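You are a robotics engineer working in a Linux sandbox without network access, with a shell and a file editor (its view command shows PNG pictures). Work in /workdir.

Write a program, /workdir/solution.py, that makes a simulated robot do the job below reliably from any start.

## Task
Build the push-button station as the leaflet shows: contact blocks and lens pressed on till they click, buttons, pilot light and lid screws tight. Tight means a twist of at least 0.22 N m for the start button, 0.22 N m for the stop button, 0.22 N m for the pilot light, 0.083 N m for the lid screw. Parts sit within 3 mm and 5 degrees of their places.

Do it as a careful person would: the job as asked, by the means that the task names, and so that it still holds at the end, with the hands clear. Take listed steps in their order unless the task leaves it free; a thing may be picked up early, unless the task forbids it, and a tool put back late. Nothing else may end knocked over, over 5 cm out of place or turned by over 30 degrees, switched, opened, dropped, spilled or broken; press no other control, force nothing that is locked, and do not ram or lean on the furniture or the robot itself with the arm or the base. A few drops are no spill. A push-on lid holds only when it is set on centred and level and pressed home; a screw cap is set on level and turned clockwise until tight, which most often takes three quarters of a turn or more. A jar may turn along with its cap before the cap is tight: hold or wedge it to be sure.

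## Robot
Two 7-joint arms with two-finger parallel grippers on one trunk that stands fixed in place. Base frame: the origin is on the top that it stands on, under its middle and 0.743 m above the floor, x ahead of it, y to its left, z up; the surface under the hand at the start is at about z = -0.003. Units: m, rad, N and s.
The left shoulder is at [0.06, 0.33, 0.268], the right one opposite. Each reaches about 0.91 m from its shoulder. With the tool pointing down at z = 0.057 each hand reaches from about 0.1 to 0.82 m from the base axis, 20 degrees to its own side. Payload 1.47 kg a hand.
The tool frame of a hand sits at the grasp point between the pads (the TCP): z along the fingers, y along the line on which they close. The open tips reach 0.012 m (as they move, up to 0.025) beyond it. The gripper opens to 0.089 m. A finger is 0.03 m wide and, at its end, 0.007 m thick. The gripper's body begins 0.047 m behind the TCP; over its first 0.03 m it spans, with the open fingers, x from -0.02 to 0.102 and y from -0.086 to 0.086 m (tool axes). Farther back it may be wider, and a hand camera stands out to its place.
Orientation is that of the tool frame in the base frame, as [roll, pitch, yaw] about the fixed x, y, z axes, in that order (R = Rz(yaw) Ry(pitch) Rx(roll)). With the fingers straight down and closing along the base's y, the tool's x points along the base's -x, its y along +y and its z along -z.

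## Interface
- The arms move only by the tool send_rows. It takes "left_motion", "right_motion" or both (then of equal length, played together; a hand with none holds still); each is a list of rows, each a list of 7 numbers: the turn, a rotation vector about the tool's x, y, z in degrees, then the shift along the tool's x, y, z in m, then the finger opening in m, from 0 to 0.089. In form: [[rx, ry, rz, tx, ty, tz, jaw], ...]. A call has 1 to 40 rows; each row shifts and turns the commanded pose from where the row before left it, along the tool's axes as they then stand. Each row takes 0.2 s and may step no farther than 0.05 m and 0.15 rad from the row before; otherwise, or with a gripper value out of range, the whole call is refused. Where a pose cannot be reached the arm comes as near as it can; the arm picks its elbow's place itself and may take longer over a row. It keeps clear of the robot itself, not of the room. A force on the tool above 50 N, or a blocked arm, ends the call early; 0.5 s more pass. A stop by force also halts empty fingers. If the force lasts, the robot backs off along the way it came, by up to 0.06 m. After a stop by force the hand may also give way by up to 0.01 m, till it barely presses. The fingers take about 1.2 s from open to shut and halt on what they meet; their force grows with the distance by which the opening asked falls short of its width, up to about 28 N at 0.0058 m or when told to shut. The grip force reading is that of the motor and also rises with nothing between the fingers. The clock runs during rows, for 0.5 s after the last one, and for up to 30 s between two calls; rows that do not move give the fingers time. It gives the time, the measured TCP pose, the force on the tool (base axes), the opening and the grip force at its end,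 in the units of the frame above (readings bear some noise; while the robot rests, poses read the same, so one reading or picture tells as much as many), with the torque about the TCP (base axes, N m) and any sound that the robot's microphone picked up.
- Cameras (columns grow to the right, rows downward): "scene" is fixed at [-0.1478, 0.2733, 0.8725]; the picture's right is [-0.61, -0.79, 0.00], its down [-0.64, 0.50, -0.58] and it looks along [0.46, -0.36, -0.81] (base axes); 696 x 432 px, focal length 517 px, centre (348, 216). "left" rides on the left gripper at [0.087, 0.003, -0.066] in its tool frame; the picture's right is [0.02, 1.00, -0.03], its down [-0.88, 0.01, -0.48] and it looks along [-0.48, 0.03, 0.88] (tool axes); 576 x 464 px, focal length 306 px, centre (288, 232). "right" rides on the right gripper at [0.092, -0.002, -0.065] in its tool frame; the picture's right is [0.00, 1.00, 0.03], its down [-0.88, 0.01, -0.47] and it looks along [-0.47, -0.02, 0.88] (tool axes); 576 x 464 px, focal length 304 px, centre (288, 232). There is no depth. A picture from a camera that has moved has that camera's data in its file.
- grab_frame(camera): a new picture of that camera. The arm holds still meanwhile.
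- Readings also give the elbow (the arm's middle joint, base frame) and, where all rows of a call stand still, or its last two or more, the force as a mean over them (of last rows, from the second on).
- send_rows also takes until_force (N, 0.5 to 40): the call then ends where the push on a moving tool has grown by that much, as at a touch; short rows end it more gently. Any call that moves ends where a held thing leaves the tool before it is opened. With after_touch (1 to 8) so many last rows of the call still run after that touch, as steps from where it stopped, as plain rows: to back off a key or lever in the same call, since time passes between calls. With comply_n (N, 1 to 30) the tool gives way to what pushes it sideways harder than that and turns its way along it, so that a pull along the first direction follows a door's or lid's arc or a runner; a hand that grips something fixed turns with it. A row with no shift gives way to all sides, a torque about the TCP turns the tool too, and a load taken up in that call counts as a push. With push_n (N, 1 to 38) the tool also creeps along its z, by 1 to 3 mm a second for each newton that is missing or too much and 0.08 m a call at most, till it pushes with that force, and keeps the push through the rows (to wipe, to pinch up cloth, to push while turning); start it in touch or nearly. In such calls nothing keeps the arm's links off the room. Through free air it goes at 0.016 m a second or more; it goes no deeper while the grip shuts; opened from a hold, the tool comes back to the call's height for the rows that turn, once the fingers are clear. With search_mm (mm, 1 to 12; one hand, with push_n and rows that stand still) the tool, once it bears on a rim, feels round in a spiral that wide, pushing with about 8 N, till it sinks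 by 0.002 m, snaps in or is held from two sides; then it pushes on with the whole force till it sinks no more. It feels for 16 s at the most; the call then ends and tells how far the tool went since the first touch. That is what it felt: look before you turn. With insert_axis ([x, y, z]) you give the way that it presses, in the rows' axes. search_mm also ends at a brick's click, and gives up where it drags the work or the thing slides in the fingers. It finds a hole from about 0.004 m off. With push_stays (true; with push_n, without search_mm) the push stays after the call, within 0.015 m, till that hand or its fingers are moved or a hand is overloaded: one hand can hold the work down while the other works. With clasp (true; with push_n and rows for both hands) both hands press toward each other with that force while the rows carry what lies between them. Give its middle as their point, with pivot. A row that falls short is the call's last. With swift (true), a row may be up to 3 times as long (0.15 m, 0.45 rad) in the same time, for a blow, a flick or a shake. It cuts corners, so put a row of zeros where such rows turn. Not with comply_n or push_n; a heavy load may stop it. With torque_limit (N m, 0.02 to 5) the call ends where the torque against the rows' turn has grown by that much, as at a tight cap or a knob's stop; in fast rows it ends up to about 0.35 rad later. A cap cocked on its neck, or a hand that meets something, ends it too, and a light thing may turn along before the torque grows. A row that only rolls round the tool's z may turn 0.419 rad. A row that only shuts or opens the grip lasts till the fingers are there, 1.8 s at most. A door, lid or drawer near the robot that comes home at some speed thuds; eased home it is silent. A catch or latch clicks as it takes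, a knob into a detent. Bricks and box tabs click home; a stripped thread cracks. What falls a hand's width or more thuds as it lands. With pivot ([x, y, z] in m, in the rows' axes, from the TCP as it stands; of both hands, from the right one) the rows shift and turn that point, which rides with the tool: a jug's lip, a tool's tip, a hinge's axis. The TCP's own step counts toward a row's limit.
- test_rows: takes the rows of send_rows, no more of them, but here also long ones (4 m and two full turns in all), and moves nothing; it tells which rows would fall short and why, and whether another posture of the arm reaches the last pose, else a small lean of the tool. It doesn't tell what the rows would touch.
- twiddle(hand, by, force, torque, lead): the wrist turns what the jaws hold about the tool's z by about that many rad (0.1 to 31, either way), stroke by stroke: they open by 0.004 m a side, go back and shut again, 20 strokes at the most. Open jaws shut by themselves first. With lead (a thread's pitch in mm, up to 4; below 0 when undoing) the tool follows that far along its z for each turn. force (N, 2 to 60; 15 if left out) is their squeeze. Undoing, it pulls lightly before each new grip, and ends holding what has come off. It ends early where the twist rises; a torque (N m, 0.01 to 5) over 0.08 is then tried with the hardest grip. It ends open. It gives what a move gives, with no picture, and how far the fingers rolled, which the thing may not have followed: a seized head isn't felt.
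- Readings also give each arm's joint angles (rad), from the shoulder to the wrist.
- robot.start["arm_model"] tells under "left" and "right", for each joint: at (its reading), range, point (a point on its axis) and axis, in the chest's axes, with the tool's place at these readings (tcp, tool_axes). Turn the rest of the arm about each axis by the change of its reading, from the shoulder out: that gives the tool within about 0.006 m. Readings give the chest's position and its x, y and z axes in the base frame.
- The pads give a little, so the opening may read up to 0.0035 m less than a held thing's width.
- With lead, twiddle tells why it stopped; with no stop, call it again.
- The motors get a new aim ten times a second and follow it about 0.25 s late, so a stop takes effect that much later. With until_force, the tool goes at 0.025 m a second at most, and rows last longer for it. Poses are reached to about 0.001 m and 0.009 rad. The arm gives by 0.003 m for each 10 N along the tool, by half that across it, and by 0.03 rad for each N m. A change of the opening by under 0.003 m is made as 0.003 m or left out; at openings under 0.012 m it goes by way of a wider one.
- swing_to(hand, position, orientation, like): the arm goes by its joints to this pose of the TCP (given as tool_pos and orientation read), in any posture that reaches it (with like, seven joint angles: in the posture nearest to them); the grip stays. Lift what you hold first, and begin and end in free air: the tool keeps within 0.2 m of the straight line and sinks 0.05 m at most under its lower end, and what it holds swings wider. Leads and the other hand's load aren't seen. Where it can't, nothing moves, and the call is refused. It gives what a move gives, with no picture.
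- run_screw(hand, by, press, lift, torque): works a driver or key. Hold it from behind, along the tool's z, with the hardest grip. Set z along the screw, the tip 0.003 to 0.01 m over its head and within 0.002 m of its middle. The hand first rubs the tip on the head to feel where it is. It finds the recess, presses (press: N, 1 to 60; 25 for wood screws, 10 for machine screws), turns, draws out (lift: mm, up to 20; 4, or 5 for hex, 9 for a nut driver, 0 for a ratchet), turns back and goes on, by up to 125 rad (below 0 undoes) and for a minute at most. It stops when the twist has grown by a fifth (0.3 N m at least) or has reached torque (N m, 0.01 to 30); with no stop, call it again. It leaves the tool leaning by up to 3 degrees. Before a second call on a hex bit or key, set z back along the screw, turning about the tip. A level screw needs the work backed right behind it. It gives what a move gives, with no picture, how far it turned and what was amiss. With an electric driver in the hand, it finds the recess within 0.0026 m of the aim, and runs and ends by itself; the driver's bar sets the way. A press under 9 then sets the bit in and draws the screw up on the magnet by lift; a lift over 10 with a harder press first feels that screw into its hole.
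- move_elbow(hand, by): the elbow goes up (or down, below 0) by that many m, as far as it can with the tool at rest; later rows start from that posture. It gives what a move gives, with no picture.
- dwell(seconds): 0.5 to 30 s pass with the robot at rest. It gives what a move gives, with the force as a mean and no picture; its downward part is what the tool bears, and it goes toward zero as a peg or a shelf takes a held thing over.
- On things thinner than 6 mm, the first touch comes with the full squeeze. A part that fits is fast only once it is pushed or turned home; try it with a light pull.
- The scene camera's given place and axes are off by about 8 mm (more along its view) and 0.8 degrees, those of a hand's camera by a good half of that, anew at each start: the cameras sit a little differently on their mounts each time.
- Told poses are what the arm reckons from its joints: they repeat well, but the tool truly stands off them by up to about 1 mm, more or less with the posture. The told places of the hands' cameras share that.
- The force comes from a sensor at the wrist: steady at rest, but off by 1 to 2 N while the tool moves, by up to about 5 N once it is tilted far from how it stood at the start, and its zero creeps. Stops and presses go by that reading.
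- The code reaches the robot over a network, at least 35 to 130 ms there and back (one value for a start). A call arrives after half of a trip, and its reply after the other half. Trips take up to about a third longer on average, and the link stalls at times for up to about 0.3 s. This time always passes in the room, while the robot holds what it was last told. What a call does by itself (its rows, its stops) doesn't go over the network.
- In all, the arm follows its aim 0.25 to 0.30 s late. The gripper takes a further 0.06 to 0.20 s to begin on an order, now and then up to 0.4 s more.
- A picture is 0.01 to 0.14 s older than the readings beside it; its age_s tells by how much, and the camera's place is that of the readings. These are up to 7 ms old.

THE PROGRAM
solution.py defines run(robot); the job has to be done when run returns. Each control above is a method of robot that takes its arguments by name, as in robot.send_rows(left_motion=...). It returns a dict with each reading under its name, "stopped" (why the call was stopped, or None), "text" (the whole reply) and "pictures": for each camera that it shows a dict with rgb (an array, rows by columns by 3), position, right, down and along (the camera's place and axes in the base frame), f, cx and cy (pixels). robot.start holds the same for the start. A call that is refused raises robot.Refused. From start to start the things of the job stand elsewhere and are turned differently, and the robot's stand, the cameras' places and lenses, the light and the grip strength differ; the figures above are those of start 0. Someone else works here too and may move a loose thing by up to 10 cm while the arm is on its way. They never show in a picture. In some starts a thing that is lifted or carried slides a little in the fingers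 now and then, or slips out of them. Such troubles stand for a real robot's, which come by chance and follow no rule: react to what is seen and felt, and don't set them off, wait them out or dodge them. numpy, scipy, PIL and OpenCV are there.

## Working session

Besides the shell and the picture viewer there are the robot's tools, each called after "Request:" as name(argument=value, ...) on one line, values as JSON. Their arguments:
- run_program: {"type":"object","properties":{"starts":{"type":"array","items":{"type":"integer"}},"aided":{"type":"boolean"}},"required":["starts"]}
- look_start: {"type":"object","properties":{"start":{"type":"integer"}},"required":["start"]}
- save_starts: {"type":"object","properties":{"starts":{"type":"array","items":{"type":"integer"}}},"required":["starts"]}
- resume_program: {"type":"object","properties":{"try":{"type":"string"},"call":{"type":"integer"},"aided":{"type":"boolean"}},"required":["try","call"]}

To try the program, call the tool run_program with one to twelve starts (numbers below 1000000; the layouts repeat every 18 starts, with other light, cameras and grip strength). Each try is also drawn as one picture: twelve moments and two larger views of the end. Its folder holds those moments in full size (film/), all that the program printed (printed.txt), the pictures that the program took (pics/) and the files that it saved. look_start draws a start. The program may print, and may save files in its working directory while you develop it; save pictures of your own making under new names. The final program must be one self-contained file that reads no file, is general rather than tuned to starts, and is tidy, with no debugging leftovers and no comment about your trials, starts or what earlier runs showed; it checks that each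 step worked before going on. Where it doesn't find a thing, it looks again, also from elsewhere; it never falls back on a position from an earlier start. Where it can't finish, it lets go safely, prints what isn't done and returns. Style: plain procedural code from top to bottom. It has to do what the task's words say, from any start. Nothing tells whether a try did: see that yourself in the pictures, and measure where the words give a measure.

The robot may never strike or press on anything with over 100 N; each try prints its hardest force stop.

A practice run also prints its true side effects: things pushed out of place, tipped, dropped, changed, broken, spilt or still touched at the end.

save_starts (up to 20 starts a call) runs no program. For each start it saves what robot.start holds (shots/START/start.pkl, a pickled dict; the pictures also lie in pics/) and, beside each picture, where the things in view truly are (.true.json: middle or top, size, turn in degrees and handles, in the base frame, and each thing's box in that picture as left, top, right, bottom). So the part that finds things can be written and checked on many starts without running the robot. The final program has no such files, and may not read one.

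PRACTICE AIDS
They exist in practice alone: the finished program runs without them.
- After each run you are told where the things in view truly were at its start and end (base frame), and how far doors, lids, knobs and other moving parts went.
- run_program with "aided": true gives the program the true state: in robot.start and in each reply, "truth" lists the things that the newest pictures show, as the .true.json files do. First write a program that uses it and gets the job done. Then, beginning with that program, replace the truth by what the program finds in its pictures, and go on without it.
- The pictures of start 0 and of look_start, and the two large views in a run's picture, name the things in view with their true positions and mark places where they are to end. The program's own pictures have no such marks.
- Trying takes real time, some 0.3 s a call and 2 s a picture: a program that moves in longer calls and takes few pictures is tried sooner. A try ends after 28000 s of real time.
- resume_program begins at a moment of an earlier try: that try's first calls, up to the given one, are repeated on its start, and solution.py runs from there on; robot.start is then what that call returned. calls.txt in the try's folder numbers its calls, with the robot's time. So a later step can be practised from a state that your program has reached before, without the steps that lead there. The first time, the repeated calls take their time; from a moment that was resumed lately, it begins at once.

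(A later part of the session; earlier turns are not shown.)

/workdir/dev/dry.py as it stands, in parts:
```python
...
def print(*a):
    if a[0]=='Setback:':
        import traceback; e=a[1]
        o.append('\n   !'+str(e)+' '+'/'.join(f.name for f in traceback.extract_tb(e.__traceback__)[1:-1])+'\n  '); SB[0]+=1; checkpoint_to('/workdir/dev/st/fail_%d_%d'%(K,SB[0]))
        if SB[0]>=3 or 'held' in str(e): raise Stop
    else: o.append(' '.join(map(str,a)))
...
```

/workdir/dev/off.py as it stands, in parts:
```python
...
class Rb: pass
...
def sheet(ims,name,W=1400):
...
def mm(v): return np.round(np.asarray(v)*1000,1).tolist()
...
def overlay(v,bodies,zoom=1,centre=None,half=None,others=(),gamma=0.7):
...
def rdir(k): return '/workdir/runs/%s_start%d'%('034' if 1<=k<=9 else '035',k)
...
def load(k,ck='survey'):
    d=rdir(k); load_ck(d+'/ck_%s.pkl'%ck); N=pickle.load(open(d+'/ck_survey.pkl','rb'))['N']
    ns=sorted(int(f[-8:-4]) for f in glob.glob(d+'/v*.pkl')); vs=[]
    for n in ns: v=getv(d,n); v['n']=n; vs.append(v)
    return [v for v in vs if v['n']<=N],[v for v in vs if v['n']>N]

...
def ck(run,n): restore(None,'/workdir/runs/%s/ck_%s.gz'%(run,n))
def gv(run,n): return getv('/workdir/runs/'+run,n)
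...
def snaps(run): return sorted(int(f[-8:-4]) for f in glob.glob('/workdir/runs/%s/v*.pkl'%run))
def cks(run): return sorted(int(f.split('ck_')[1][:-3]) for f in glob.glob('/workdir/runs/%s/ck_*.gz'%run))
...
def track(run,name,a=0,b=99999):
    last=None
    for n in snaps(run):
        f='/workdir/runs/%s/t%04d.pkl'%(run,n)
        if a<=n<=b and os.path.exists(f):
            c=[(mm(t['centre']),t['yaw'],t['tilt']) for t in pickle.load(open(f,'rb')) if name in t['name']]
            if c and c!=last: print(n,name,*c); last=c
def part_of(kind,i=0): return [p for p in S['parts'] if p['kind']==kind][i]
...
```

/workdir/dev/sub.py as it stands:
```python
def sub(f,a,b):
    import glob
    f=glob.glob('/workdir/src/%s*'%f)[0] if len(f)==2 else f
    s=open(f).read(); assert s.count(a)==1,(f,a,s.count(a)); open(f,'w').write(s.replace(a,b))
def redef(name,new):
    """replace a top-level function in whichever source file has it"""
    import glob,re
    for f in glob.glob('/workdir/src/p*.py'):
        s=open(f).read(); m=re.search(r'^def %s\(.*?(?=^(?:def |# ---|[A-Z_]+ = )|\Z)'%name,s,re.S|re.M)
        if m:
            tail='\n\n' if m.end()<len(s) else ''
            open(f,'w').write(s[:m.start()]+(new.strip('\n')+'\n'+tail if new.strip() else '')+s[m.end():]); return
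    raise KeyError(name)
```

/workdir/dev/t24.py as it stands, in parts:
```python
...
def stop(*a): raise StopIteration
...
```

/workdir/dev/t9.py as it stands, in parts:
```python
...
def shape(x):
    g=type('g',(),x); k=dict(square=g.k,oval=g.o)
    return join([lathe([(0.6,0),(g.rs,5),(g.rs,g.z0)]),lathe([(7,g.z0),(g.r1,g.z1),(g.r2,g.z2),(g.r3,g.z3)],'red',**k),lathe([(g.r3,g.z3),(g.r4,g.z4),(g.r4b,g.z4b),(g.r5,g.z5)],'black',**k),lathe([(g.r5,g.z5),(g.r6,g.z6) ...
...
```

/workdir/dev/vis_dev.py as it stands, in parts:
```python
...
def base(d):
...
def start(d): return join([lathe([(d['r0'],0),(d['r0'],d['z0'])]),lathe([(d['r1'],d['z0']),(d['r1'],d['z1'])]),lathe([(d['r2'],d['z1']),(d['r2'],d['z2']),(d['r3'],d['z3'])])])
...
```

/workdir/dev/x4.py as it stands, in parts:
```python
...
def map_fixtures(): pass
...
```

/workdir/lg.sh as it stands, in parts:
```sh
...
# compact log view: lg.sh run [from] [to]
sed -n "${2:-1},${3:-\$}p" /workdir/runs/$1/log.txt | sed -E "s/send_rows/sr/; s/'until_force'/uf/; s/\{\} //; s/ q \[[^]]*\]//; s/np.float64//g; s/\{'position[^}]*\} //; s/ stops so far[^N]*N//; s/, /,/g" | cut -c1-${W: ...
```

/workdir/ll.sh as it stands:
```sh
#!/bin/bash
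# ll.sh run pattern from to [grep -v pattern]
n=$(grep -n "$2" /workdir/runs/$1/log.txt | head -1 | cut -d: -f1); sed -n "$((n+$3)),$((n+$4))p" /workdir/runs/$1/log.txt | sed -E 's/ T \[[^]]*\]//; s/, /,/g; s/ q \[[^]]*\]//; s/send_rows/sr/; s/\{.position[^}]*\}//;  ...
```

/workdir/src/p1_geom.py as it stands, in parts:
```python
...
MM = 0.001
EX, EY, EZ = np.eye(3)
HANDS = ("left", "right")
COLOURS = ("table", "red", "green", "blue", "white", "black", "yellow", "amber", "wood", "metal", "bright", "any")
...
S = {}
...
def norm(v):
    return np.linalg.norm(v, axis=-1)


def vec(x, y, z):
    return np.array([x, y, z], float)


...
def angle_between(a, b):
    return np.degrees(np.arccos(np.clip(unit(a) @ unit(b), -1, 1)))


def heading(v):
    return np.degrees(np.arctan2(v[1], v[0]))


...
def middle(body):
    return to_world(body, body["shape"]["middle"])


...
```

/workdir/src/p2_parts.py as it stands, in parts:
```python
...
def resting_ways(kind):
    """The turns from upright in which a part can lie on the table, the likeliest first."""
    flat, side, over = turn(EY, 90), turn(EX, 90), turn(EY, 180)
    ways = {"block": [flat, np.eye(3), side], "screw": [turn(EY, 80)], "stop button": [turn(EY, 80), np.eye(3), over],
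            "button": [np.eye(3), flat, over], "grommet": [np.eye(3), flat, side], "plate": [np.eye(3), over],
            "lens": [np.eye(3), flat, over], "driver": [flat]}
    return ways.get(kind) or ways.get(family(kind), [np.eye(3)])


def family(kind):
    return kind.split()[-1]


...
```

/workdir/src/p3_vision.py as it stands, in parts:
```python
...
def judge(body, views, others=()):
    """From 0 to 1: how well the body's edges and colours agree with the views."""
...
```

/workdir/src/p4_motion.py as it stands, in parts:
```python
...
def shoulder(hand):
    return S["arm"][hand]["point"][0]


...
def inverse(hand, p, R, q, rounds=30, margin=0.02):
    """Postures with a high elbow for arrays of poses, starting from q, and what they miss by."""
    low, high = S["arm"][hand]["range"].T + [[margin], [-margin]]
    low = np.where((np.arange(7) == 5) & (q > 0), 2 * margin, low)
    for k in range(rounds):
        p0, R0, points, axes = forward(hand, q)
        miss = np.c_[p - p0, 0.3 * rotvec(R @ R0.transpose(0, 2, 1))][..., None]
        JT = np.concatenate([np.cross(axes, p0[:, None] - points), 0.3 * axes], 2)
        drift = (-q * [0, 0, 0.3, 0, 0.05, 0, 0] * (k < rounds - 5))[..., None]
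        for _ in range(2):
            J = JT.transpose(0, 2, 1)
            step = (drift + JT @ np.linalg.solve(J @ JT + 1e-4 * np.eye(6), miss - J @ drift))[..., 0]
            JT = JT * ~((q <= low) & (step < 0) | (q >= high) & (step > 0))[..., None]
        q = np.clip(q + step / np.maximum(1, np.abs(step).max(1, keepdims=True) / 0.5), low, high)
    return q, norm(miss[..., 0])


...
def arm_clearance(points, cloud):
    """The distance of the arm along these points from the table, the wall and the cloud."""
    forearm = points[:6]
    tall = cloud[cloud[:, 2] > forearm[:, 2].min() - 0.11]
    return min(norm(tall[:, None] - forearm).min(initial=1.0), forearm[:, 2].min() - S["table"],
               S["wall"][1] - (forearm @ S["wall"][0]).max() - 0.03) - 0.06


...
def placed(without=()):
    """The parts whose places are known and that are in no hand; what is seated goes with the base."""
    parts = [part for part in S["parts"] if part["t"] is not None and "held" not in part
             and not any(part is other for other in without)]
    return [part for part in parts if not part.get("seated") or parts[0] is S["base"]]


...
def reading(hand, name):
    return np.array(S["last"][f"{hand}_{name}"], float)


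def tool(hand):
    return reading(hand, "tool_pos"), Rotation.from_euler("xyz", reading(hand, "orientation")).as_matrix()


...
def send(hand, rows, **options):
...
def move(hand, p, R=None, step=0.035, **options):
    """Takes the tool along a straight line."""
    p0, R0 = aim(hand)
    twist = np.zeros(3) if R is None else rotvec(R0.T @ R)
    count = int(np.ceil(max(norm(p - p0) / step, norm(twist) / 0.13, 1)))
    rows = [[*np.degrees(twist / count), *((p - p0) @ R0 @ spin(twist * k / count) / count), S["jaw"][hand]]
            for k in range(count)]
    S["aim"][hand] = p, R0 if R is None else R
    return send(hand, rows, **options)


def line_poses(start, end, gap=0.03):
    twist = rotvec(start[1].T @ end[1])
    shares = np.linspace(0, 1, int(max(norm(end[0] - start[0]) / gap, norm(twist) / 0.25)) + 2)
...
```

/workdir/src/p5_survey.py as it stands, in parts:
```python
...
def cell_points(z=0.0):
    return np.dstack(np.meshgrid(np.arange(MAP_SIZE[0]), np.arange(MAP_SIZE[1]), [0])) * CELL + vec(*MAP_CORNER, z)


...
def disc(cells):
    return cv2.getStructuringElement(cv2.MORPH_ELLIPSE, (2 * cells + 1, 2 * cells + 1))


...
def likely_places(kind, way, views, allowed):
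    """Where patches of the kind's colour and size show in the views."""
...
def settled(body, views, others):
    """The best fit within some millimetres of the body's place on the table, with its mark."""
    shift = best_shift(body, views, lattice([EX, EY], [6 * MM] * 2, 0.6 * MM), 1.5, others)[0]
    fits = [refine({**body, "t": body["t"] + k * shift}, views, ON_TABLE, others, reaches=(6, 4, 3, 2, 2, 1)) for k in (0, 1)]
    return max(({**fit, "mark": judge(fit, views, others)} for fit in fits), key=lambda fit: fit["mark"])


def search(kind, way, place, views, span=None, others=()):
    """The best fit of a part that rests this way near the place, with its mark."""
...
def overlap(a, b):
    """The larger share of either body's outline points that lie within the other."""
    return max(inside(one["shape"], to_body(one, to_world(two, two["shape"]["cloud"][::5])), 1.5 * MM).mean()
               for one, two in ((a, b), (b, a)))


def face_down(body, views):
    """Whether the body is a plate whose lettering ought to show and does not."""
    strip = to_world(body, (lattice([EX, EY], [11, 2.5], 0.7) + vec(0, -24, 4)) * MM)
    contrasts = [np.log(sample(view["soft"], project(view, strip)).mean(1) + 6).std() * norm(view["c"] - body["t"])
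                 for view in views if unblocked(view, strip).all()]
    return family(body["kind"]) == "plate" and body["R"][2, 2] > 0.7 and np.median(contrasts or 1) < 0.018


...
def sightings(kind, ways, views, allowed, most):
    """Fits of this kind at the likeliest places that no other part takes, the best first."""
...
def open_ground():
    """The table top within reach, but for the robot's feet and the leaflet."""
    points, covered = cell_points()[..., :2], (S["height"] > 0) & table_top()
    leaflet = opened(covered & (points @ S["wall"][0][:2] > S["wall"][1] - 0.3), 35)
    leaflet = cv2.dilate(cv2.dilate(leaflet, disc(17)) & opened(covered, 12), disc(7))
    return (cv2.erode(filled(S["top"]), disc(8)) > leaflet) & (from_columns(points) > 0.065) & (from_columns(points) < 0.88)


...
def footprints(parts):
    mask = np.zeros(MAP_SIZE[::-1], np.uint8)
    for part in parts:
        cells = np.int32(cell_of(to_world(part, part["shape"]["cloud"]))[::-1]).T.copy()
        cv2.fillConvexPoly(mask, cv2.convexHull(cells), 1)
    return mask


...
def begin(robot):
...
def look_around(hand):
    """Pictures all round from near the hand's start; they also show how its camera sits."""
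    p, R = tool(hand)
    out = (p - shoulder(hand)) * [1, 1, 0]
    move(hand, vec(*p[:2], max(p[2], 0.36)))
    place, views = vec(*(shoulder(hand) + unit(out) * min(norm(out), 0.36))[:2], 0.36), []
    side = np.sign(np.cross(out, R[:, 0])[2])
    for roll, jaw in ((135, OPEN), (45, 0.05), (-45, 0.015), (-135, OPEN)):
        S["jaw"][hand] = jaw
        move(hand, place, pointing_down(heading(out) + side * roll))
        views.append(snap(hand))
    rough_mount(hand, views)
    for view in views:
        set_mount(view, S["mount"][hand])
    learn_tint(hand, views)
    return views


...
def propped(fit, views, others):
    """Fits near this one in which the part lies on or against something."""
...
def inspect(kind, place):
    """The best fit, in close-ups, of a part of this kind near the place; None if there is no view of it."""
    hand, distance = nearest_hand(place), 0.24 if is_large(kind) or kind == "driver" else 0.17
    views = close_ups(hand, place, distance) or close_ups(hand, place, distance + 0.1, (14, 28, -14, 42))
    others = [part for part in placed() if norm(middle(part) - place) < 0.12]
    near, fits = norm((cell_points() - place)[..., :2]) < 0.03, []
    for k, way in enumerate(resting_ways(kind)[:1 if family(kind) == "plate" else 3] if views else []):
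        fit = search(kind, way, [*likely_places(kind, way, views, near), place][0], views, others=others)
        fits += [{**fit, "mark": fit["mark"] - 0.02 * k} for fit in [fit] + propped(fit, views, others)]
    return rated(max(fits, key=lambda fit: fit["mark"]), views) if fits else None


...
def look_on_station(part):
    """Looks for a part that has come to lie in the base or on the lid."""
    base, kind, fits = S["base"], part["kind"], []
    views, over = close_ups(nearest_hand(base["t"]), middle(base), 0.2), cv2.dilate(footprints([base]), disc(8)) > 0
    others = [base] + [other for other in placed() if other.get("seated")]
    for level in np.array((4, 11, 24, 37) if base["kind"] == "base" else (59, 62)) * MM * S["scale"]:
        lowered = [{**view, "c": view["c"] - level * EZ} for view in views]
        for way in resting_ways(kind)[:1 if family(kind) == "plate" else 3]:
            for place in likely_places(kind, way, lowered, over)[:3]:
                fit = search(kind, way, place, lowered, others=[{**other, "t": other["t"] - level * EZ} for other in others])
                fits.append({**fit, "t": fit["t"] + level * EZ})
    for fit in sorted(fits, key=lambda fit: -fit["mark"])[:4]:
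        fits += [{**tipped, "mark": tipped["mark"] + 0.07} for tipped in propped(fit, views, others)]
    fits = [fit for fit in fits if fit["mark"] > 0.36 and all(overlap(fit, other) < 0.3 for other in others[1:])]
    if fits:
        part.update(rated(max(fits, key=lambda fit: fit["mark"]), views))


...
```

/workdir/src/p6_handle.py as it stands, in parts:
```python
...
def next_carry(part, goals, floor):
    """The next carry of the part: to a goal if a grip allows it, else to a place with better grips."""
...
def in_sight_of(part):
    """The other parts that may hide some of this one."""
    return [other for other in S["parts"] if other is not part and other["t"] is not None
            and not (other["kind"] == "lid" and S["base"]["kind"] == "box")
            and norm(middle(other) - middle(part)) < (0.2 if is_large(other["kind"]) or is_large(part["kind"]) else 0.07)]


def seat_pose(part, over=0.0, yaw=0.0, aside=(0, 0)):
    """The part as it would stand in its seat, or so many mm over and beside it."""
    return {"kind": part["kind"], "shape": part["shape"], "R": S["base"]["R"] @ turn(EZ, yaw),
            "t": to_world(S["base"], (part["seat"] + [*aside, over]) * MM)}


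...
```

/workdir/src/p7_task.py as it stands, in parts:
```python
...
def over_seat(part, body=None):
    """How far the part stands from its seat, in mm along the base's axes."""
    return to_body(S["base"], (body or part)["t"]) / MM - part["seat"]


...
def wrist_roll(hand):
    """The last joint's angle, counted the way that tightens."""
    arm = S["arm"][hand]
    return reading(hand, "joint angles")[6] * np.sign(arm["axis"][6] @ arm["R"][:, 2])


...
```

```bash
cd /workdir && cp -r src old/src_c15a && cat > /tmp/e.py <<'E'
exec(open('dev/sub.py').read())
sub('p4','(k < rounds - 5))','(k < rounds - 8))')
sub('p4','"""The distance of the arm along these points from the table, the wall and the cloud."""','"""The distance of the arm along these points from the table, the wall, the cloud and the unseen space overhead."""')
sub('p4','''forearm[:, 2].min() - S["table"],
''','''forearm[:, 2].min() - S["table"], 0.81 - forearm[:, 2].max(),
''')
sub('p4','''    """Takes the tool along a straight line."""''','''    """Takes the tool along a straight line; falling short of the end counts as a stop."""''')
sub('p4','''    S["aim"][hand] = p, R0 if R is None else R
    return send(hand, rows, **options)
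''','''    S["aim"][hand] = p, R0 if R is None else R
    reply = send(hand, rows, **options)
    if not reply["stopped"] and "out of reach" in reply["text"] and norm(tool(hand)[0] - p) > 4 * MM:
        reply["stopped"] = "out of reach"
    return reply
''')
sub('p5','''    side = np.sign(np.cross(out, R[:, 0])[2])
''','''    side = -np.sign(wrist_roll(hand))
''')
E
python3 /tmp/e.py; cat > /tmp/a.py <<'E'
exec(open('dev/off.py').read())
for k in range(18):
    r=Rb(); r.Refused=KeyError; r.start=pickle.load(open(rdir(k)+'/start.pkl','rb')); begin(r)
    print(k,[(int(np.sign(np.cross((tool(h)[0]-shoulder(h))*[1,1,0], tool(h)[1][:, 0])[2])),int(-np.sign(wrist_roll(h))),round(heading(tool(h)[1][:,0])-heading(tool(h)[0]-shoulder(h)))%360,float(reading(h,'joint angles')[6])) for h in HANDS])
run='052_start65'
ck(run,740); print([n for n in snaps(run) if 740<n<803])
E
export OMP_NUM_THREADS=1 OPENBLAS_NUM_THREADS=1; python3 /tmp/a.py; W=170 ./ll.sh 052_start65 "green plate does not sit" -42 1 "swing_to"; W=120 ./ll.sh 052_start65 "green plate was not found" -14 1 "swing_to"
```

```text
0 [(-1, -1, 212, -2.592), (1, 1, 171, -2.536)]
1 [(1, 1, 159, 2.599), (1, 1, 139, -2.41)]
2 [(-1, -1, 220, -2.461), (1, 1, 176, -2.443)]
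3 [(-1, -1, 204, -2.639), (1, 1, 162, -2.313)]
4 [(-1, -1, 218, -2.463), (1, 1, 170, -2.47)]
5 [(-1, -1, 221, -2.402), (-1, -1, 216, 2.431)]
6 [(-1, -1, 200, -2.482), (1, 1, 162, -2.538)]
7 [(-1, -1, 186, -2.578), (1, 1, 141, -2.429)]
8 [(-1, -1, 220, -2.416), (-1, -1, 210, 2.443)]
9 [(-1, -1, 228, -2.307), (-1, -1, 210, 2.449)]
10 [(-1, -1, 218, -2.463), (-1, 1, 182, -2.595)]
11 [(-1, -1, 222, -2.384), (-1, -1, 205, 2.414)]
12 [(-1, -1, 223, -2.349), (-1, -1, 198, 2.649)]
13 [(-1, -1, 210, -2.403), (1, 1, 153, -2.417)]
14 [(-1, -1, 213, -2.45), (1, 1, 178, -2.601)]
15 [(-1, -1, 198, -2.491), (1, 1, 153, -2.618)]
16 [(-1, -1, 192, -2.477), (1, 1, 152, -2.63)]
17 [(1, 1, 158, 2.592), (1, 1, 140, -2.428)]
[743, 745, 747, 749, 751, 753, 755, 757, 759, 761, 764, 766, 770, 772, 774, 776, 778, 780, 782, 784, 786, 790, 792, 794, 798, 800, 802]
710 sr r 12 {uf4.0} [593.7,-194.4,16.6] F [1.5,1.1,0.8] w 0.0627 g 0.2 @12 TOUCH
711 sr r 1 [593.3,-194.1,18.9] F [1.7,0.7,0.2] w 0.0627 g 0.1
712 sr r 1 [593.3,-193.7,19.3] F [1.5,0.8,0.2] w 0.0509 g 27.1
713 sr r 3 [593.1,-194.0,69.1] F [1.4,1.1,-0.1] w 0.0509 g 27.0
714 sr r 1 [593.0,-194.2,85.8] F [1.1,0.8,-0.2] w 0.0509 g 27.0
716 snap right 1610
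   # inhand green plate [0.1,0.0,0.1] [-0.1,-0.1,0.1] 0.19
   # refit box [0.0,0.2,-0.1] -0.0 0.7
717 sr r 1 [233.4,-34.1,108.0] F [1.6,1.0,0.3] w 0.0509 g 26.6
718 sr r 3 {uf7.0} [233.6,-33.9,86.4] F [1.4,0.9,-0.1] w 0.0509 g 27.5
719 sr r 8 {uf4.0} [233.4,-34.0,83.3] F [1.3,1.1,0.6] w 0.0509 g 27.2 @6 TOUCH
   # over green plate [-0.0,-0.0,2.1] 
   # over green plate [-0.0,-0.0,2.1] 
720 sr r 1 [233.4,-34.1,86.8] F [1.6,1.0,0.1] w 0.0509 g 27.1
721 sr r 1 {uf7.0} [233.4,-34.2,86.6] F [1.6,1.1,0.1] w 0.0509 g 27.0
722 sr r 8 {uf4.0} [233.9,-33.5,83.2] F [1.7,1.0,0.4] w 0.0509 g 27.4 @6 TOUCH
   # over green plate [-0.4,0.6,2.1] 
   # over green plate [-0.4,0.6,2.1] 
723 sr r 1 [233.7,-33.5,86.3] F [1.5,1.3,0.0] w 0.0509 g 26.9
724 sr r 1 {uf7.0} [232.8,-33.6,86.5] F [1.5,0.9,-0.1] w 0.0509 g 27.2
725 sr r 8 {uf4.0} [232.6,-34.0,82.4] F [1.8,1.1,0.8] w 0.0509 g 27.0 @7 TOUCH
   # over green plate [-0.0,-0.8,1.2] 
726 sr r 1 [232.4,-34.5,83.0] F [1.4,1.2,-0.2] w 0.0576 g 0.1
727 sr r 4 [232.6,-34.2,143.1] F [1.5,1.3,0.0] w 0.0576 g 0.1
728 snap right 1628
   # sits green plate False 1 0.09
729 sr r 1 [225.4,-30.6,129.0] F [1.6,1.0,0.4] w 0.0576 g 0.0
730 snap right 1629
732 snap right 1630
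734 snap right 1632
   # sits green plate False 3 0.11
736 snap right 1634
738 snap right 1636
740 snap right 1638
   # sits green plate False 3 0.11
   # refit box [0.0,0.0,0.0] 0.0 0.6
!! Setback: the green plate does not sit in its place
CHECKPOINT 740
790 snap left 1692
792 snap left 1694
794 snap left 1695
798 snap right 1704
800 snap right 1706
802 snap right 1708
!! Setback: the green plate was not found
CHECKPOINT 802
```

```bash
cd /workdir && cat > /tmp/a.py <<'E'
exec(open('dev/off.py').read())
run='052_start65'
track(run,'green legend',700,803)
ck(run,740); part=part_of('green plate'); base=S['base']; kind=part['kind']
views=[gv(run,n) for n in (798,800,802)]
over=cv2.dilate(footprints([base]), disc(8)) > 0
others = [base] + [other for other in placed() if other.get("seated")]
fits=[]
for level in np.array((59, 62)) * MM * S["scale"]:
    lowered = [{**view, "c": view["c"] - level * EZ} for view in views]
    way=np.eye(3); pl=likely_places(kind, way, lowered, over); print(mm(pl))
    for place in pl[:3]:
        fit = search(kind, way, place, lowered, others=[{**other, "t": other["t"] - level * EZ} for other in others])
        fits.append({**fit, "t": fit["t"] + level * EZ})
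for fit in sorted(fits, key=lambda fit: -fit["mark"])[:4]:
    fits += [{**tipped, "mark": tipped["mark"] + 0.07} for tipped in propped(fit, views, others)]
for f in fits: print(round(f['mark'],2),over_seat(part,f).round(1),round(angle_between(f['R'][:,2],EZ),1),round(heading(f['R'][:,0]@base['R']),1),[(o['kind'],round(overlap(f,o),2)) for o in others if overlap(f,o)>0])
best=max(fits,key=lambda f:f['mark'])
sheet([overlay(v,[best],3,middle(best),75,others) for v in views],'a')
E
export OMP_NUM_THREADS=1 OPENBLAS_NUM_THREADS=1; python3 /tmp/a.py | sed 's/np.float64//g'
```

```text
700 green legend ([594.0, -194.0, -2.0], -67.0, 0)
716 green legend ([233.0, -34.0, 102.0], -97.0, 3)
728 green legend ([225.0, -34.0, 61.0], -97.0, 3)
[[220.0, -36.0, -1.6]]
[[220.0, -36.0, -1.6]]
0.23 [ 1.  -5.3  1.1] 0.0 -0.9 [('box', (0.09)), ('lid', (0.09))]
0.15 [ 1.2 -7.5  4.2] 0.0 -0.7 []
0.33 [ 1.  -5.8  1.5] 4.0 -1.3 [('box', (0.22)), ('lid', (0.22))]
0.15 [ 0.7 -6.7  5.4] 11.7 -2.7 [('box', (0.04)), ('lid', (0.04))]
0.21 [ 1.2 -6.2  3.2] 8.4 -2.2 [('box', (0.11)), ('lid', (0.11))]
0.15 [ 1.  -5.6  6. ] 17.4 -1.2 [('box', (0.13)), ('lid', (0.13))]
0.18 [ 0.4 -5.6  3.7] 8.0 -1.1 [('box', (0.1)), ('lid', (0.1))]
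0.11 [ 0.9 -8.6  6.3] 2.4 -2.2 []
0.15 [ 0.7 -6.9  5.5] 12.4 -2.9 [('box', (0.04)), ('lid', (0.04))]
0.1 [ 1.7 -7.4  7.7] 17.5 -4.2 [('box', (0.02)), ('lid', (0.02))]
0.1 [ 0.8 -6.5  9.8] 20.3 -0.8 [('box', (0.06)), ('lid', (0.06))]
0.12 [ 0.  -7.5  6.5] 14.4 -1.5 [('box', (0.0)), ('lid', (0.0))]
```

View /workdir/v/a.png

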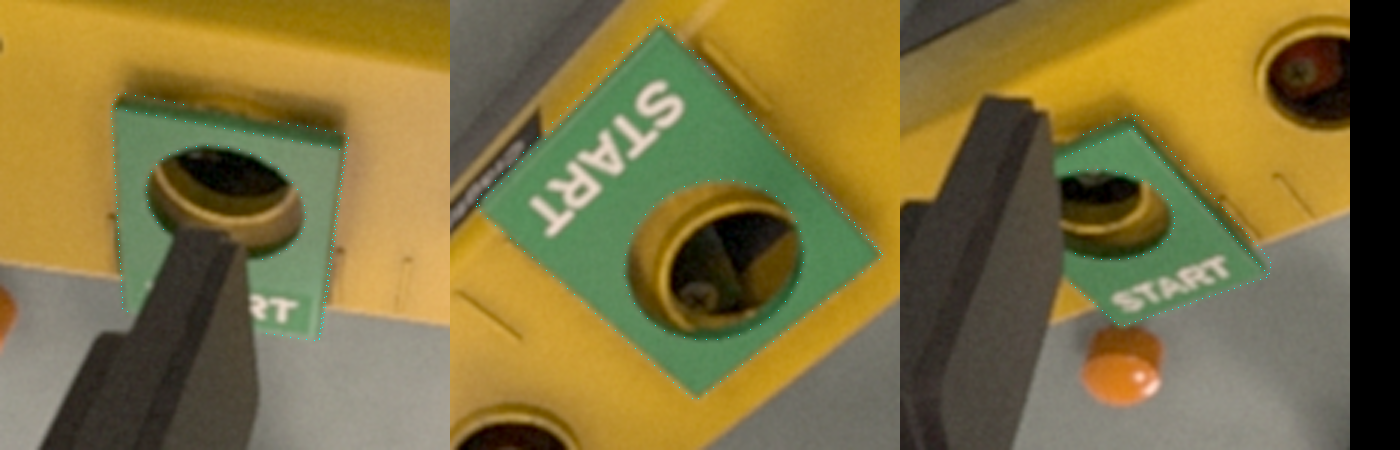

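```bash
cd /workdir && awk '/^def paint/,/^def bit/' src/p3_vision.py; awk '/^def judge/,/^def rough_mount/' src/p3_vision.py | head -90; grep -n "^def " src/p3_vision.py
```

```text
def paint(view):
    """Per pixel, one bit for each colour that it could be; the bare table serves as the standard."""
    if "paint" in view:
        return view["paint"]
    tone = tones(view) - np.r_[S["tint"][view["hand"]], 0].astype(np.float32)
    off_table = norm(tone[..., :2])
    tone[..., 2] -= np.median(tone[..., 2][off_table < max(0.06, np.percentile(off_table, 3))])
    a, b, light = tone[..., 0] - 0.15, tone[..., 1] - 0.04, tone[..., 2]
    strength, hue = np.hypot(a, b), np.degrees(np.arctan2(b, a))
    table = (off_table < 0.075) & (light > -0.9) & (light < 0.4)
    grey = view["soft"].mean(2)
    speck = np.abs(np.log((grey + 6) / (cv2.medianBlur(np.uint8(grey), 21) + 6.5))) > 0.11
    rules = {"table": table, "any": strength >= 0, "white": (strength < 0.19) & (light > -0.55) & ~table,
             "black": (strength < 0.2) & (light < -0.2) & ~table | (light < -1.1),
             "metal": np.where(table, speck, strength < 0.2), "bright": (strength < 0.19) & (light > 0.15) & ~table}
    for colour, (low, high, least) in HUES.items():
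        rules[colour] = (hue > low) & (hue < high) & (strength > least)
    view["paint"] = sum(mask.astype(np.uint16) * bit(colour) for colour, mask in rules.items()) * beside_fingers(view)
    return view["paint"]


def beside_fingers(view):
    height, width = view["rgb"].shape[:2]
    pixels = np.dstack(np.meshgrid(np.arange(3, width, 6), np.arange(3, height, 6))).reshape(-1, 2)
    far = np.c_[(pixels - view["mid"]) / view["f"], np.ones(len(pixels))] @ view["C"].T * 0.3 + view["c"]
    covered = hidden(view["fingers"], (far - view["p"]) @ view["R"], (view["c"] - view["p"]) @ view["R"])
    return cv2.resize(np.uint8(~covered).reshape(-1, len(range(3, width, 6))), (width, height))


# ---------------------------------------------------------------- fitting shapes to pictures

def edge_samples(body, view, others=(), outline=False, most=1500):
    """The body's edge samples that the camera sees: points, pixels and normals in the picture."""
    shape, eye = body["shape"], to_body(body, view["c"])
    ray = unit(eye - shape["P"])
    a, b = np.sum(ray * shape["A"], 1), np.sum(ray * shape["B"], 1)
    index = np.flatnonzero(np.where(shape["smooth"] | outline, a * b < 0, np.maximum(a, b) > 0.05))
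    index = index[::len(index) // most + 1]
    index = index[~hidden(shape, shape["P"][index], eye)]
    points = to_world(body, shape["P"][index])
    seen = in_picture(view, points) if body["kind"] == "fingers" else unblocked(view, points, others)
    index, points = index[seen], points[seen]
    pixels = project(view, points)
    along = unit(project(view, points + 1e-4 * shape["T"][index] @ body["R"].T) - pixels)
    return points, pixels, along[:, ::-1] * [1, -1]


def skin_samples(body, view, others=(), most=300):
    """The body's coloured skin samples that the camera sees: points, colour bits and weights."""
    shape, eye = body["shape"], to_body(body, view["c"])
    facing = np.sum(unit(eye - shape["skin"]) * shape["normal"], 1)
    index = np.flatnonzero((facing > 0.3) & (shape["colour"] != COLOURS.index("any")))
    index = index[::len(index) // most + 1]
    index = index[~hidden(shape, shape["skin"][index], eye)]
    index = index[unblocked(view, to_world(body, shape["skin"][index]), others)]
    colour = shape["colour"][index]
    weight = facing[index] / np.sqrt(np.bincount(colour, facing[index])[colour])
    return to_world(body, shape["skin"][index]), 1 << colour, weight / (weight.sum() + 1e-9)


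def colour_scores(view, skin, shifts):
    """The share of the skin samples that meet their colour after each of the shifts."""
    points, bits, weight = skin
    pixels = project(view, points + shifts[:, None])
    return (sample(paint(view), pixels, cv2.INTER_NEAREST, cv2.BORDER_CONSTANT) & bits > 0) @ weight


def edge_scores(view, points, normal, shifts, blur):
    """How well the edge samples meet the picture's edges, in place and direction, after each shift."""
    if blur not in view:
        soft = cv2.GaussianBlur(view["soft"], (0, 0), blur)
        gx, gy = (cv2.Sobel(soft, cv2.CV_32F, k, 1 - k) * (blur + 0.5) / 8 for k in (1, 0))
        field = np.dstack([np.sum(gx * gx - gy * gy, 2), np.sum(2 * gx * gy, 2)])
        strength = np.sqrt(norm(field))[..., None] + 1e-6
        view[blur] = field / (strength * (strength + 12))
    field = sample(view[blur], project(view, points + shifts[:, None]))
    double = np.c_[normal[:, 0] ** 2 - normal[:, 1] ** 2, 2 * normal[:, 0] * normal[:, 1]]
    return np.maximum(np.sum(field * double, 2), -0.1).sum(1) / (len(points) + 3)


def edge_terms(body, view, reach, others=(), outline=False):
    """Per sample: its point, the offset (px) of the nearest edge, a weight, and d(offset)/d(point)."""
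    points, pixels, normal = edge_samples(body, view, others, outline)
    steps = np.arange(-2 * reach - 2, 2 * reach + 3) * 0.5
    line = pixels[:, None] + steps[:, None] * normal[:, None]
    profile = sum(sample(view["soft"], line + k * normal[:, None, ::-1] * [1, -1]) for k in (-1, 0, 1)) / 3
    slope, steps = norm(profile[:, 2:] - profile[:, :-2]), steps[2:-2]
    peak = (slope[:, 1:-1] >= slope[:, 2:]) & (slope[:, 1:-1] > slope[:, :-2])
    merit = np.sqrt(slope[:, 1:-1]) * peak / (1 + (1.5 * steps / reach) ** 2)
    best, rows = merit.argmax(1), np.arange(len(points))
    a, b, c = (slope[rows, best + k] for k in range(3))
    offset = steps[best] + 0.25 * np.clip((a - c) / np.minimum(a - 2 * b + c, -1e-6), -1, 1)
    weight = np.clip((b - 2) / 10, 0, 1) * peak.any(1) / (1 + (offset / (0.2 * reach + 0.1)) ** 2)
    local = (points - view["c"]) @ view["C"]
    rate = np.c_[normal, -np.sum(normal * local[:, :2], 1) / local[:, 2]] * (view["f"] / local[:, 2:]) @ view["C"].T
    return points, offset, weight, rate


def refine(body, views, freedom, others=(), frame=np.eye(3), reaches=(4, 3, 2, 2, 1)):
    """A copy of the body fitted to the views; freedom is its leeway along and about the frame's axes."""
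    body, stiffness, total = dict(body), np.diag(2 / np.square(freedom)), np.zeros(6)
    for reach in reaches:
        hessian, gradient, centre = stiffness.copy(), -stiffness @ total, middle(body)
        for view in views:
            points, offset, weight, rate = edge_terms(body, view, reach, others)
            jacobian = np.c_[rate @ frame, np.cross(points - centre, rate) @ frame]
            hessian += jacobian.T @ (jacobian * weight[:, None])
            gradient += jacobian.T @ (weight * offset)
        step = np.linalg.solve(hessian, gradient)
        total += step
        change = spin(frame @ step[3:])
        body["t"], body["R"] = centre + frame @ step[:3] + change @ (body["t"] - centre), change @ body["R"]
    return body


def judge(body, views, others=()):
    """From 0 to 1: how well the body's edges and colours agree with the views."""
    marks = [0.0]
    for view in views:
        weight = edge_terms(body, view, 3, others)[2]
        colour = colour_scores(view, skin_samples(body, view, others), np.zeros((1, 3)))[0]
        marks.append(weight.sum() / (len(weight) + 3) * colour)
    return sum(marks) / max(len(views), 1)


def surround(body, views, colour):
    """The share of a thin band round the body's outline that shows this colour."""
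    shares = []
    for view in views:
        mask = np.zeros(view["rgb"].shape[:2], np.uint8)
        pixels = np.clip(project(view, to_world(body, body["shape"]["cloud"])), -999, 1999)
        cv2.fillConvexPoly(mask, cv2.convexHull(np.int32(pixels + 0.5)), 1)
        band = paint(view)[cv2.dilate(mask, disc(7)) > cv2.dilate(mask, disc(4))]
        shares.append(np.sum(band & bit(colour) > 0) / (np.sum(band > 0) + 1))
    return np.mean(shares)


def best_shift(body, views, shifts, blur, others=()):
    """The shift after which the body agrees best with the views, and how well."""
    score = np.zeros(len(shifts))
    for view in views:
        points, _, normal = edge_samples(body, view, others, most=120)
        colour = colour_scores(view, skin_samples(body, view, others, 80), shifts)
        score += (edge_scores(view, points, normal, shifts, blur) + 0.3) * colour
    return shifts[score.argmax()], score.max()


def rough_mount(hand, views):
    """Finds the camera's true seat from where its own fingers stand in the pictures."""
    error = np.zeros(6)
    for span, step, blur in ((0.012, 0.001, 2.0), (0.0015, 0.0003, 1.0)):
        shifts = lattice(np.diag([1, 1, 1.6]), [span] * 3, step)
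        score = 0
        for view in views:
            set_mount(view, error)
            points, _, normal = edge_samples(finger_body(view), view, most=200)
            score = score + edge_scores(view, points, normal, -shifts @ view["C"].T, blur)
        error[:3] += shifts[score.argmax()]
    S["mount"][hand] = error


def fine_mount(hand, views, bodies, reaches=(4, 4, 3, 3, 3, 2, 2, 2, 1, 1)):
    """Fits the camera's seat, the kit's scale and the poses of upright bodies to the hand's views."""
    size, views = 7 + 4 * len(bodies), [view for view in views if view["hand"] == hand]
    fingers = [finger_body(view) for view in views]
    for reach in reaches:
        hessian, gradient = np.diag([1e4] * 6 + [10.0] * (size - 6)), np.zeros(size)
        for view, own in zip(views, fingers):
            for k, body in enumerate(bodies + [own]):
                points, offset, weight, rate = edge_terms(body, view, reach)
                jacobian = np.zeros((len(points), size))
                jacobian[:, :6] = -np.c_[rate @ view["C"], np.cross(points - view["c"], rate) @ view["C"]]
                if body is not own:
                    arm = points - body["t"]
                    jacobian[:, 6] = np.sum(rate * arm, 1) / S["scale"]
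                    jacobian[:, 7 + 4 * k:11 + 4 * k] = np.c_[rate, np.cross(arm, rate)[:, 2]]
                hessian += jacobian.T @ (jacobian * weight[:, None])
                gradient += jacobian.T @ (weight * offset)
        step = np.linalg.solve(hessian, gradient)
        S["mount"][hand], S["scale"] = S["mount"][hand] + step[:6], S["scale"] + step[6]
        for body, change in zip(bodies, step[7:].reshape(-1, 4)):
            body["t"], body["R"] = body["t"] + change[:3], spin(EZ * change[3]) @ body["R"]
        for view in views:
            set_mount(view, S["mount"][hand])
def judge(body, views, others=()):
    """From 0 to 1: how well the body's edges and colours agree with the views."""
    marks = [0.0]
    for view in views:
        weight = edge_terms(body, view, 3, others)[2]
        colour = colour_scores(view, skin_samples(body, view, others), np.zeros((1, 3)))[0]
        marks.append(weight.sum() / (len(weight) + 3) * colour)
    return sum(marks) / max(len(views), 1)


def surround(body, views, colour):
    """The share of a thin band round the body's outline that shows this colour."""
    shares = []
    for view in views:
        mask = np.zeros(view["rgb"].shape[:2], np.uint8)
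        pixels = np.clip(project(view, to_world(body, body["shape"]["cloud"])), -999, 1999)
        cv2.fillConvexPoly(mask, cv2.convexHull(np.int32(pixels + 0.5)), 1)
        band = paint(view)[cv2.dilate(mask, disc(7)) > cv2.dilate(mask, disc(4))]
        shares.append(np.sum(band & bit(colour) > 0) / (np.sum(band > 0) + 1))
    return np.mean(shares)


def best_shift(body, views, shifts, blur, others=()):
    """The shift after which the body agrees best with the views, and how well."""
    score = np.zeros(len(shifts))
    for view in views:
        points, _, normal = edge_samples(body, view, others, most=120)
        colour = colour_scores(view, skin_samples(body, view, others, 80), shifts)
        score += (edge_scores(view, points, normal, shifts, blur) + 0.3) * colour
    return shifts[score.argmax()], score.max()


def rough_mount(hand, views):
4:def pad_tip(jaw):
9:def finger_solids(jaw):
16:def finger_body(view):
33:def make_view(picture, hand, pose, jaw):
44:def set_mount(view, error):
49:def project(view, points):
54:def sample(image, pixels, mode=cv2.INTER_LINEAR, border=cv2.BORDER_REPLICATE):
62:def in_picture(view, points, border=5):
67:def unblocked(view, points, others=()):
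76:def tones(view):
82:def bit(colour):
86:def paint(view):
107:def beside_fingers(view):
117:def edge_samples(body, view, others=(), outline=False, most=1500):
133:def skin_samples(body, view, others=(), most=300):
146:def colour_scores(view, skin, shifts):
153:def edge_scores(view, points, normal, shifts, blur):
166:def edge_terms(body, view, reach, others=(), outline=False):
184:def refine(body, views, freedom, others=(), frame=np.eye(3), reaches=(4, 3, 2, 2, 1)):
201:def judge(body, views, others=()):
211:def surround(body, views, colour):
223:def best_shift(body, views, shifts, blur, others=()):
233:def rough_mount(hand, views):
247:def fine_mount(hand, views, bodies, reaches=(4, 4, 3, 3, 3, 2, 2, 2, 1, 1)):
```

```bash
cd /workdir && cat > /tmp/e.py <<'E'
exec(open('dev/sub.py').read())
sub('p3','''    index = np.flatnonzero((facing > 0.3) & (shape["colour"] != COLOURS.index("any")))
''','''    backdrop = "table" if body["t"][2] > S["table"] + 0.012 else "any"
    index = np.flatnonzero((facing > 0.3) & (shape["colour"] != COLOURS.index("any")) & (shape["colour"] != COLOURS.index(backdrop)))
''')
sub('p2','''"plate": [np.eye(3), over],
            "lens": [np.eye(3), flat, over], "driver": [flat]}''','''"lens": [np.eye(3), flat, over],
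            "plate": [np.eye(3), side, side.T, flat, over], "driver": [flat]}''')
sub('p5','enumerate(resting_ways(kind)[:1 if family(kind) == "plate" else 3] if views else [])','enumerate(resting_ways(kind)[:4] if views else [])')
sub('p5','''        for way in resting_ways(kind)[:1 if family(kind) == "plate" else 3]:''','''        for way in resting_ways(kind)[:4]:''')
sub('p5','''                fits.append({**fit, "t": fit["t"] + level * EZ})
''','''                fit["t"] = fit["t"] + level * EZ
                fits.append({**fit, "mark": judge(fit, views, others)})
''')
E
python3 /tmp/e.py; cat > /tmp/a.py <<'E'
exec(open('dev/off.py').read())
run='052_start65'
ck(run,740); part=part_of('green plate')
close_ups=lambda *a,**k:[gv(run,n) for n in (798,800,802)]
t=time.time(); look_on_station(part); print(time.time()-t,part['mark'],over_seat(part),part['R'][2])
print([round(judge(settled(part,[gv(run,n)],in_sight_of(part)),[gv(run,n)],in_sight_of(part)),2) for n in (728,730,732,734,736,738,740)], [face_down(part,[gv(run,n)]) for n in (728,730,732,734,736,738,740)])
pl=next_carry(part,[{**seat_pose(part),'yaw':0}],(EZ,.9*MM)); print(pl[0],pl[1],mm(pl[2]['p']),pl[3].get('yaw'))
run='052_start56'; track(run,'white legend',700,800); print(cks(run)[8:16])
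E
export OMP_NUM_THREADS=1 OPENBLAS_NUM_THREADS=1; python3 /tmp/a.py | sed 's/np.float64//g';  W=130 ./ll.sh 052_start56 "white plate slipped" -2 45 "swing_to\| sr "
```

```text
6.450501203536987 0.5237480985165945 [ 0.98736754 -5.7813587   1.50106282] [0.00388728 0.06930719 0.99758779]
[(0.54), (0.5), (0.54), (0.54), (0.62), (0.5), (0.58)] [np.False_, np.False_, np.False_, np.False_, np.False_, np.False_, np.False_]
4.318339809357917 right [0.0, -7.6, 23.6] 0
705 white legend ([296.0, -389.0, 1.0], 177.0, 0)
748 white legend ([316.0, -61.0, 24.0], 66.0, 90)
[467, 553, 576, 615, 637, 656, 728, 744]
!! Setback: the white plate slipped out of the fingers
CHECKPOINT 744
== install white plate cpu 260
748 snap right 1564
750 snap right 1566
752 snap right 1569
755 snap right 1574
759 snap right 1578
763 snap right 1582
   # inspect white plate [299.9,-76.0,4.3] 0.07 [291.0,-64.5,4.3] [0.0,0.0,1.0] cpu 1.1
772 snap left 1593
776 snap left 1597
   # inspect white plate [526.0,57.2,4.3] 0.13 [522.9,57.8,1.5] [-0.0,0.0,-1.0] cpu 1.1
779 snap left 1600
781 snap left 1601
783 snap left 1603
785 snap left 1604
```

```bash
cd /workdir && cat > /tmp/a.py <<'E'
exec(open('dev/off.py').read())
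run='052_start56'; ck(run,744); part=part_of('white plate'); kind=part['kind']
views=[gv(run,n) for n in (748,750,752)]
place=vec(*part['hint'][:2],S['table']); print(mm(place))
t=time.time()
for f in sightings(kind,resting_ways(kind),views,open_ground()&(norm(cell_points(S["table"]) - place) < 0.25),6)[:5]: print(mm(middle(f)),f['R'][2].round(1),round(f['mark'],2),round(f['merit'],2))
print(time.time()-t)
sw=[gv(run,n) for n in snaps(run) if 779<=n<=803]; print(len(sw))
for f in sightings(kind,resting_ways(kind),sw,open_ground(),6)[:5]: print(mm(middle(f)),f['R'][2].round(1),round(f['mark'],2),round(f['merit'],2))
cu=[gv(run,n) for n in (755,759,763)]
close_ups=lambda *a,**k:cu
f=inspect(kind,vec(.316,-.061,.02)); print(mm(middle(f)),f['R'].round(2),round(f['mark'],2),round(f['merit'],2))
sheet([overlay(v,[f],3,middle(f),75) for v in cu],'a')
part.update(f); map_fixtures()
print([round(settled(part,[v],in_sight_of(part))['mark'],2) for v in cu+views])
pl=next_carry(part,[{**seat_pose(part),'yaw':0}],(EZ,.9*MM)); print(pl[0],pl[1],mm(pl[2]['p']),pl[2]['R'].round(2),pl[3].get('yaw'),mm(pl[3]['t']),pl[3]['R'][2])
E
export OMP_NUM_THREADS=1 OPENBLAS_NUM_THREADS=1; python3 /tmp/a.py | sed 's/np.float64//g'
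```

```text
[297.7, -9.7, 2.2]
[316.6, -60.9, 27.0] [-0.  1.  0.] 0.51 0.5
[311.6, -65.8, 20.9] [-1. -0.  0.] 0.27 0.26
[299.9, -76.0, 4.3] [-0. -0.  1.] 0.12 0.11
[505.7, 56.1, 27.1] [-0.  1. -0.] 0.21 0.08
[526.0, 57.2, 4.3] [-0.  0. -1.] 0.2 0.07
3.9538190364837646
9
[315.5, -59.8, 27.0] [-0.  1. -0.] 0.5 0.49
[123.1, -364.2, 4.3] [ 0. -0. -1.] 0.27 0.14
[535.7, -309.1, 20.9] [-1. -0. -0.] 0.33 0.13
[675.8, -333.2, 20.9] [-1.  0.  0.] 0.27 0.11
[122.1, 365.8, 4.1] [ 0. -0. -1.] 0.21 0.11
[317.1, -60.7, 26.6] [[ 0.43 -0.    0.9 ]
 [ 0.9   0.   -0.43]
 [ 0.    1.    0.  ]] 0.34 0.34
[(0.23), (0.63), (0.4), (0.6), (0.63), (0.72)]
7.113164017881693 right [0.0, 19.2, 27.3] [[-0.   -1.    0.  ]
 [-0.56 -0.   -0.83]
 [ 0.83 -0.   -0.56]] None [373.7, 1.5, 2.2] [0. 0. 1.]
```

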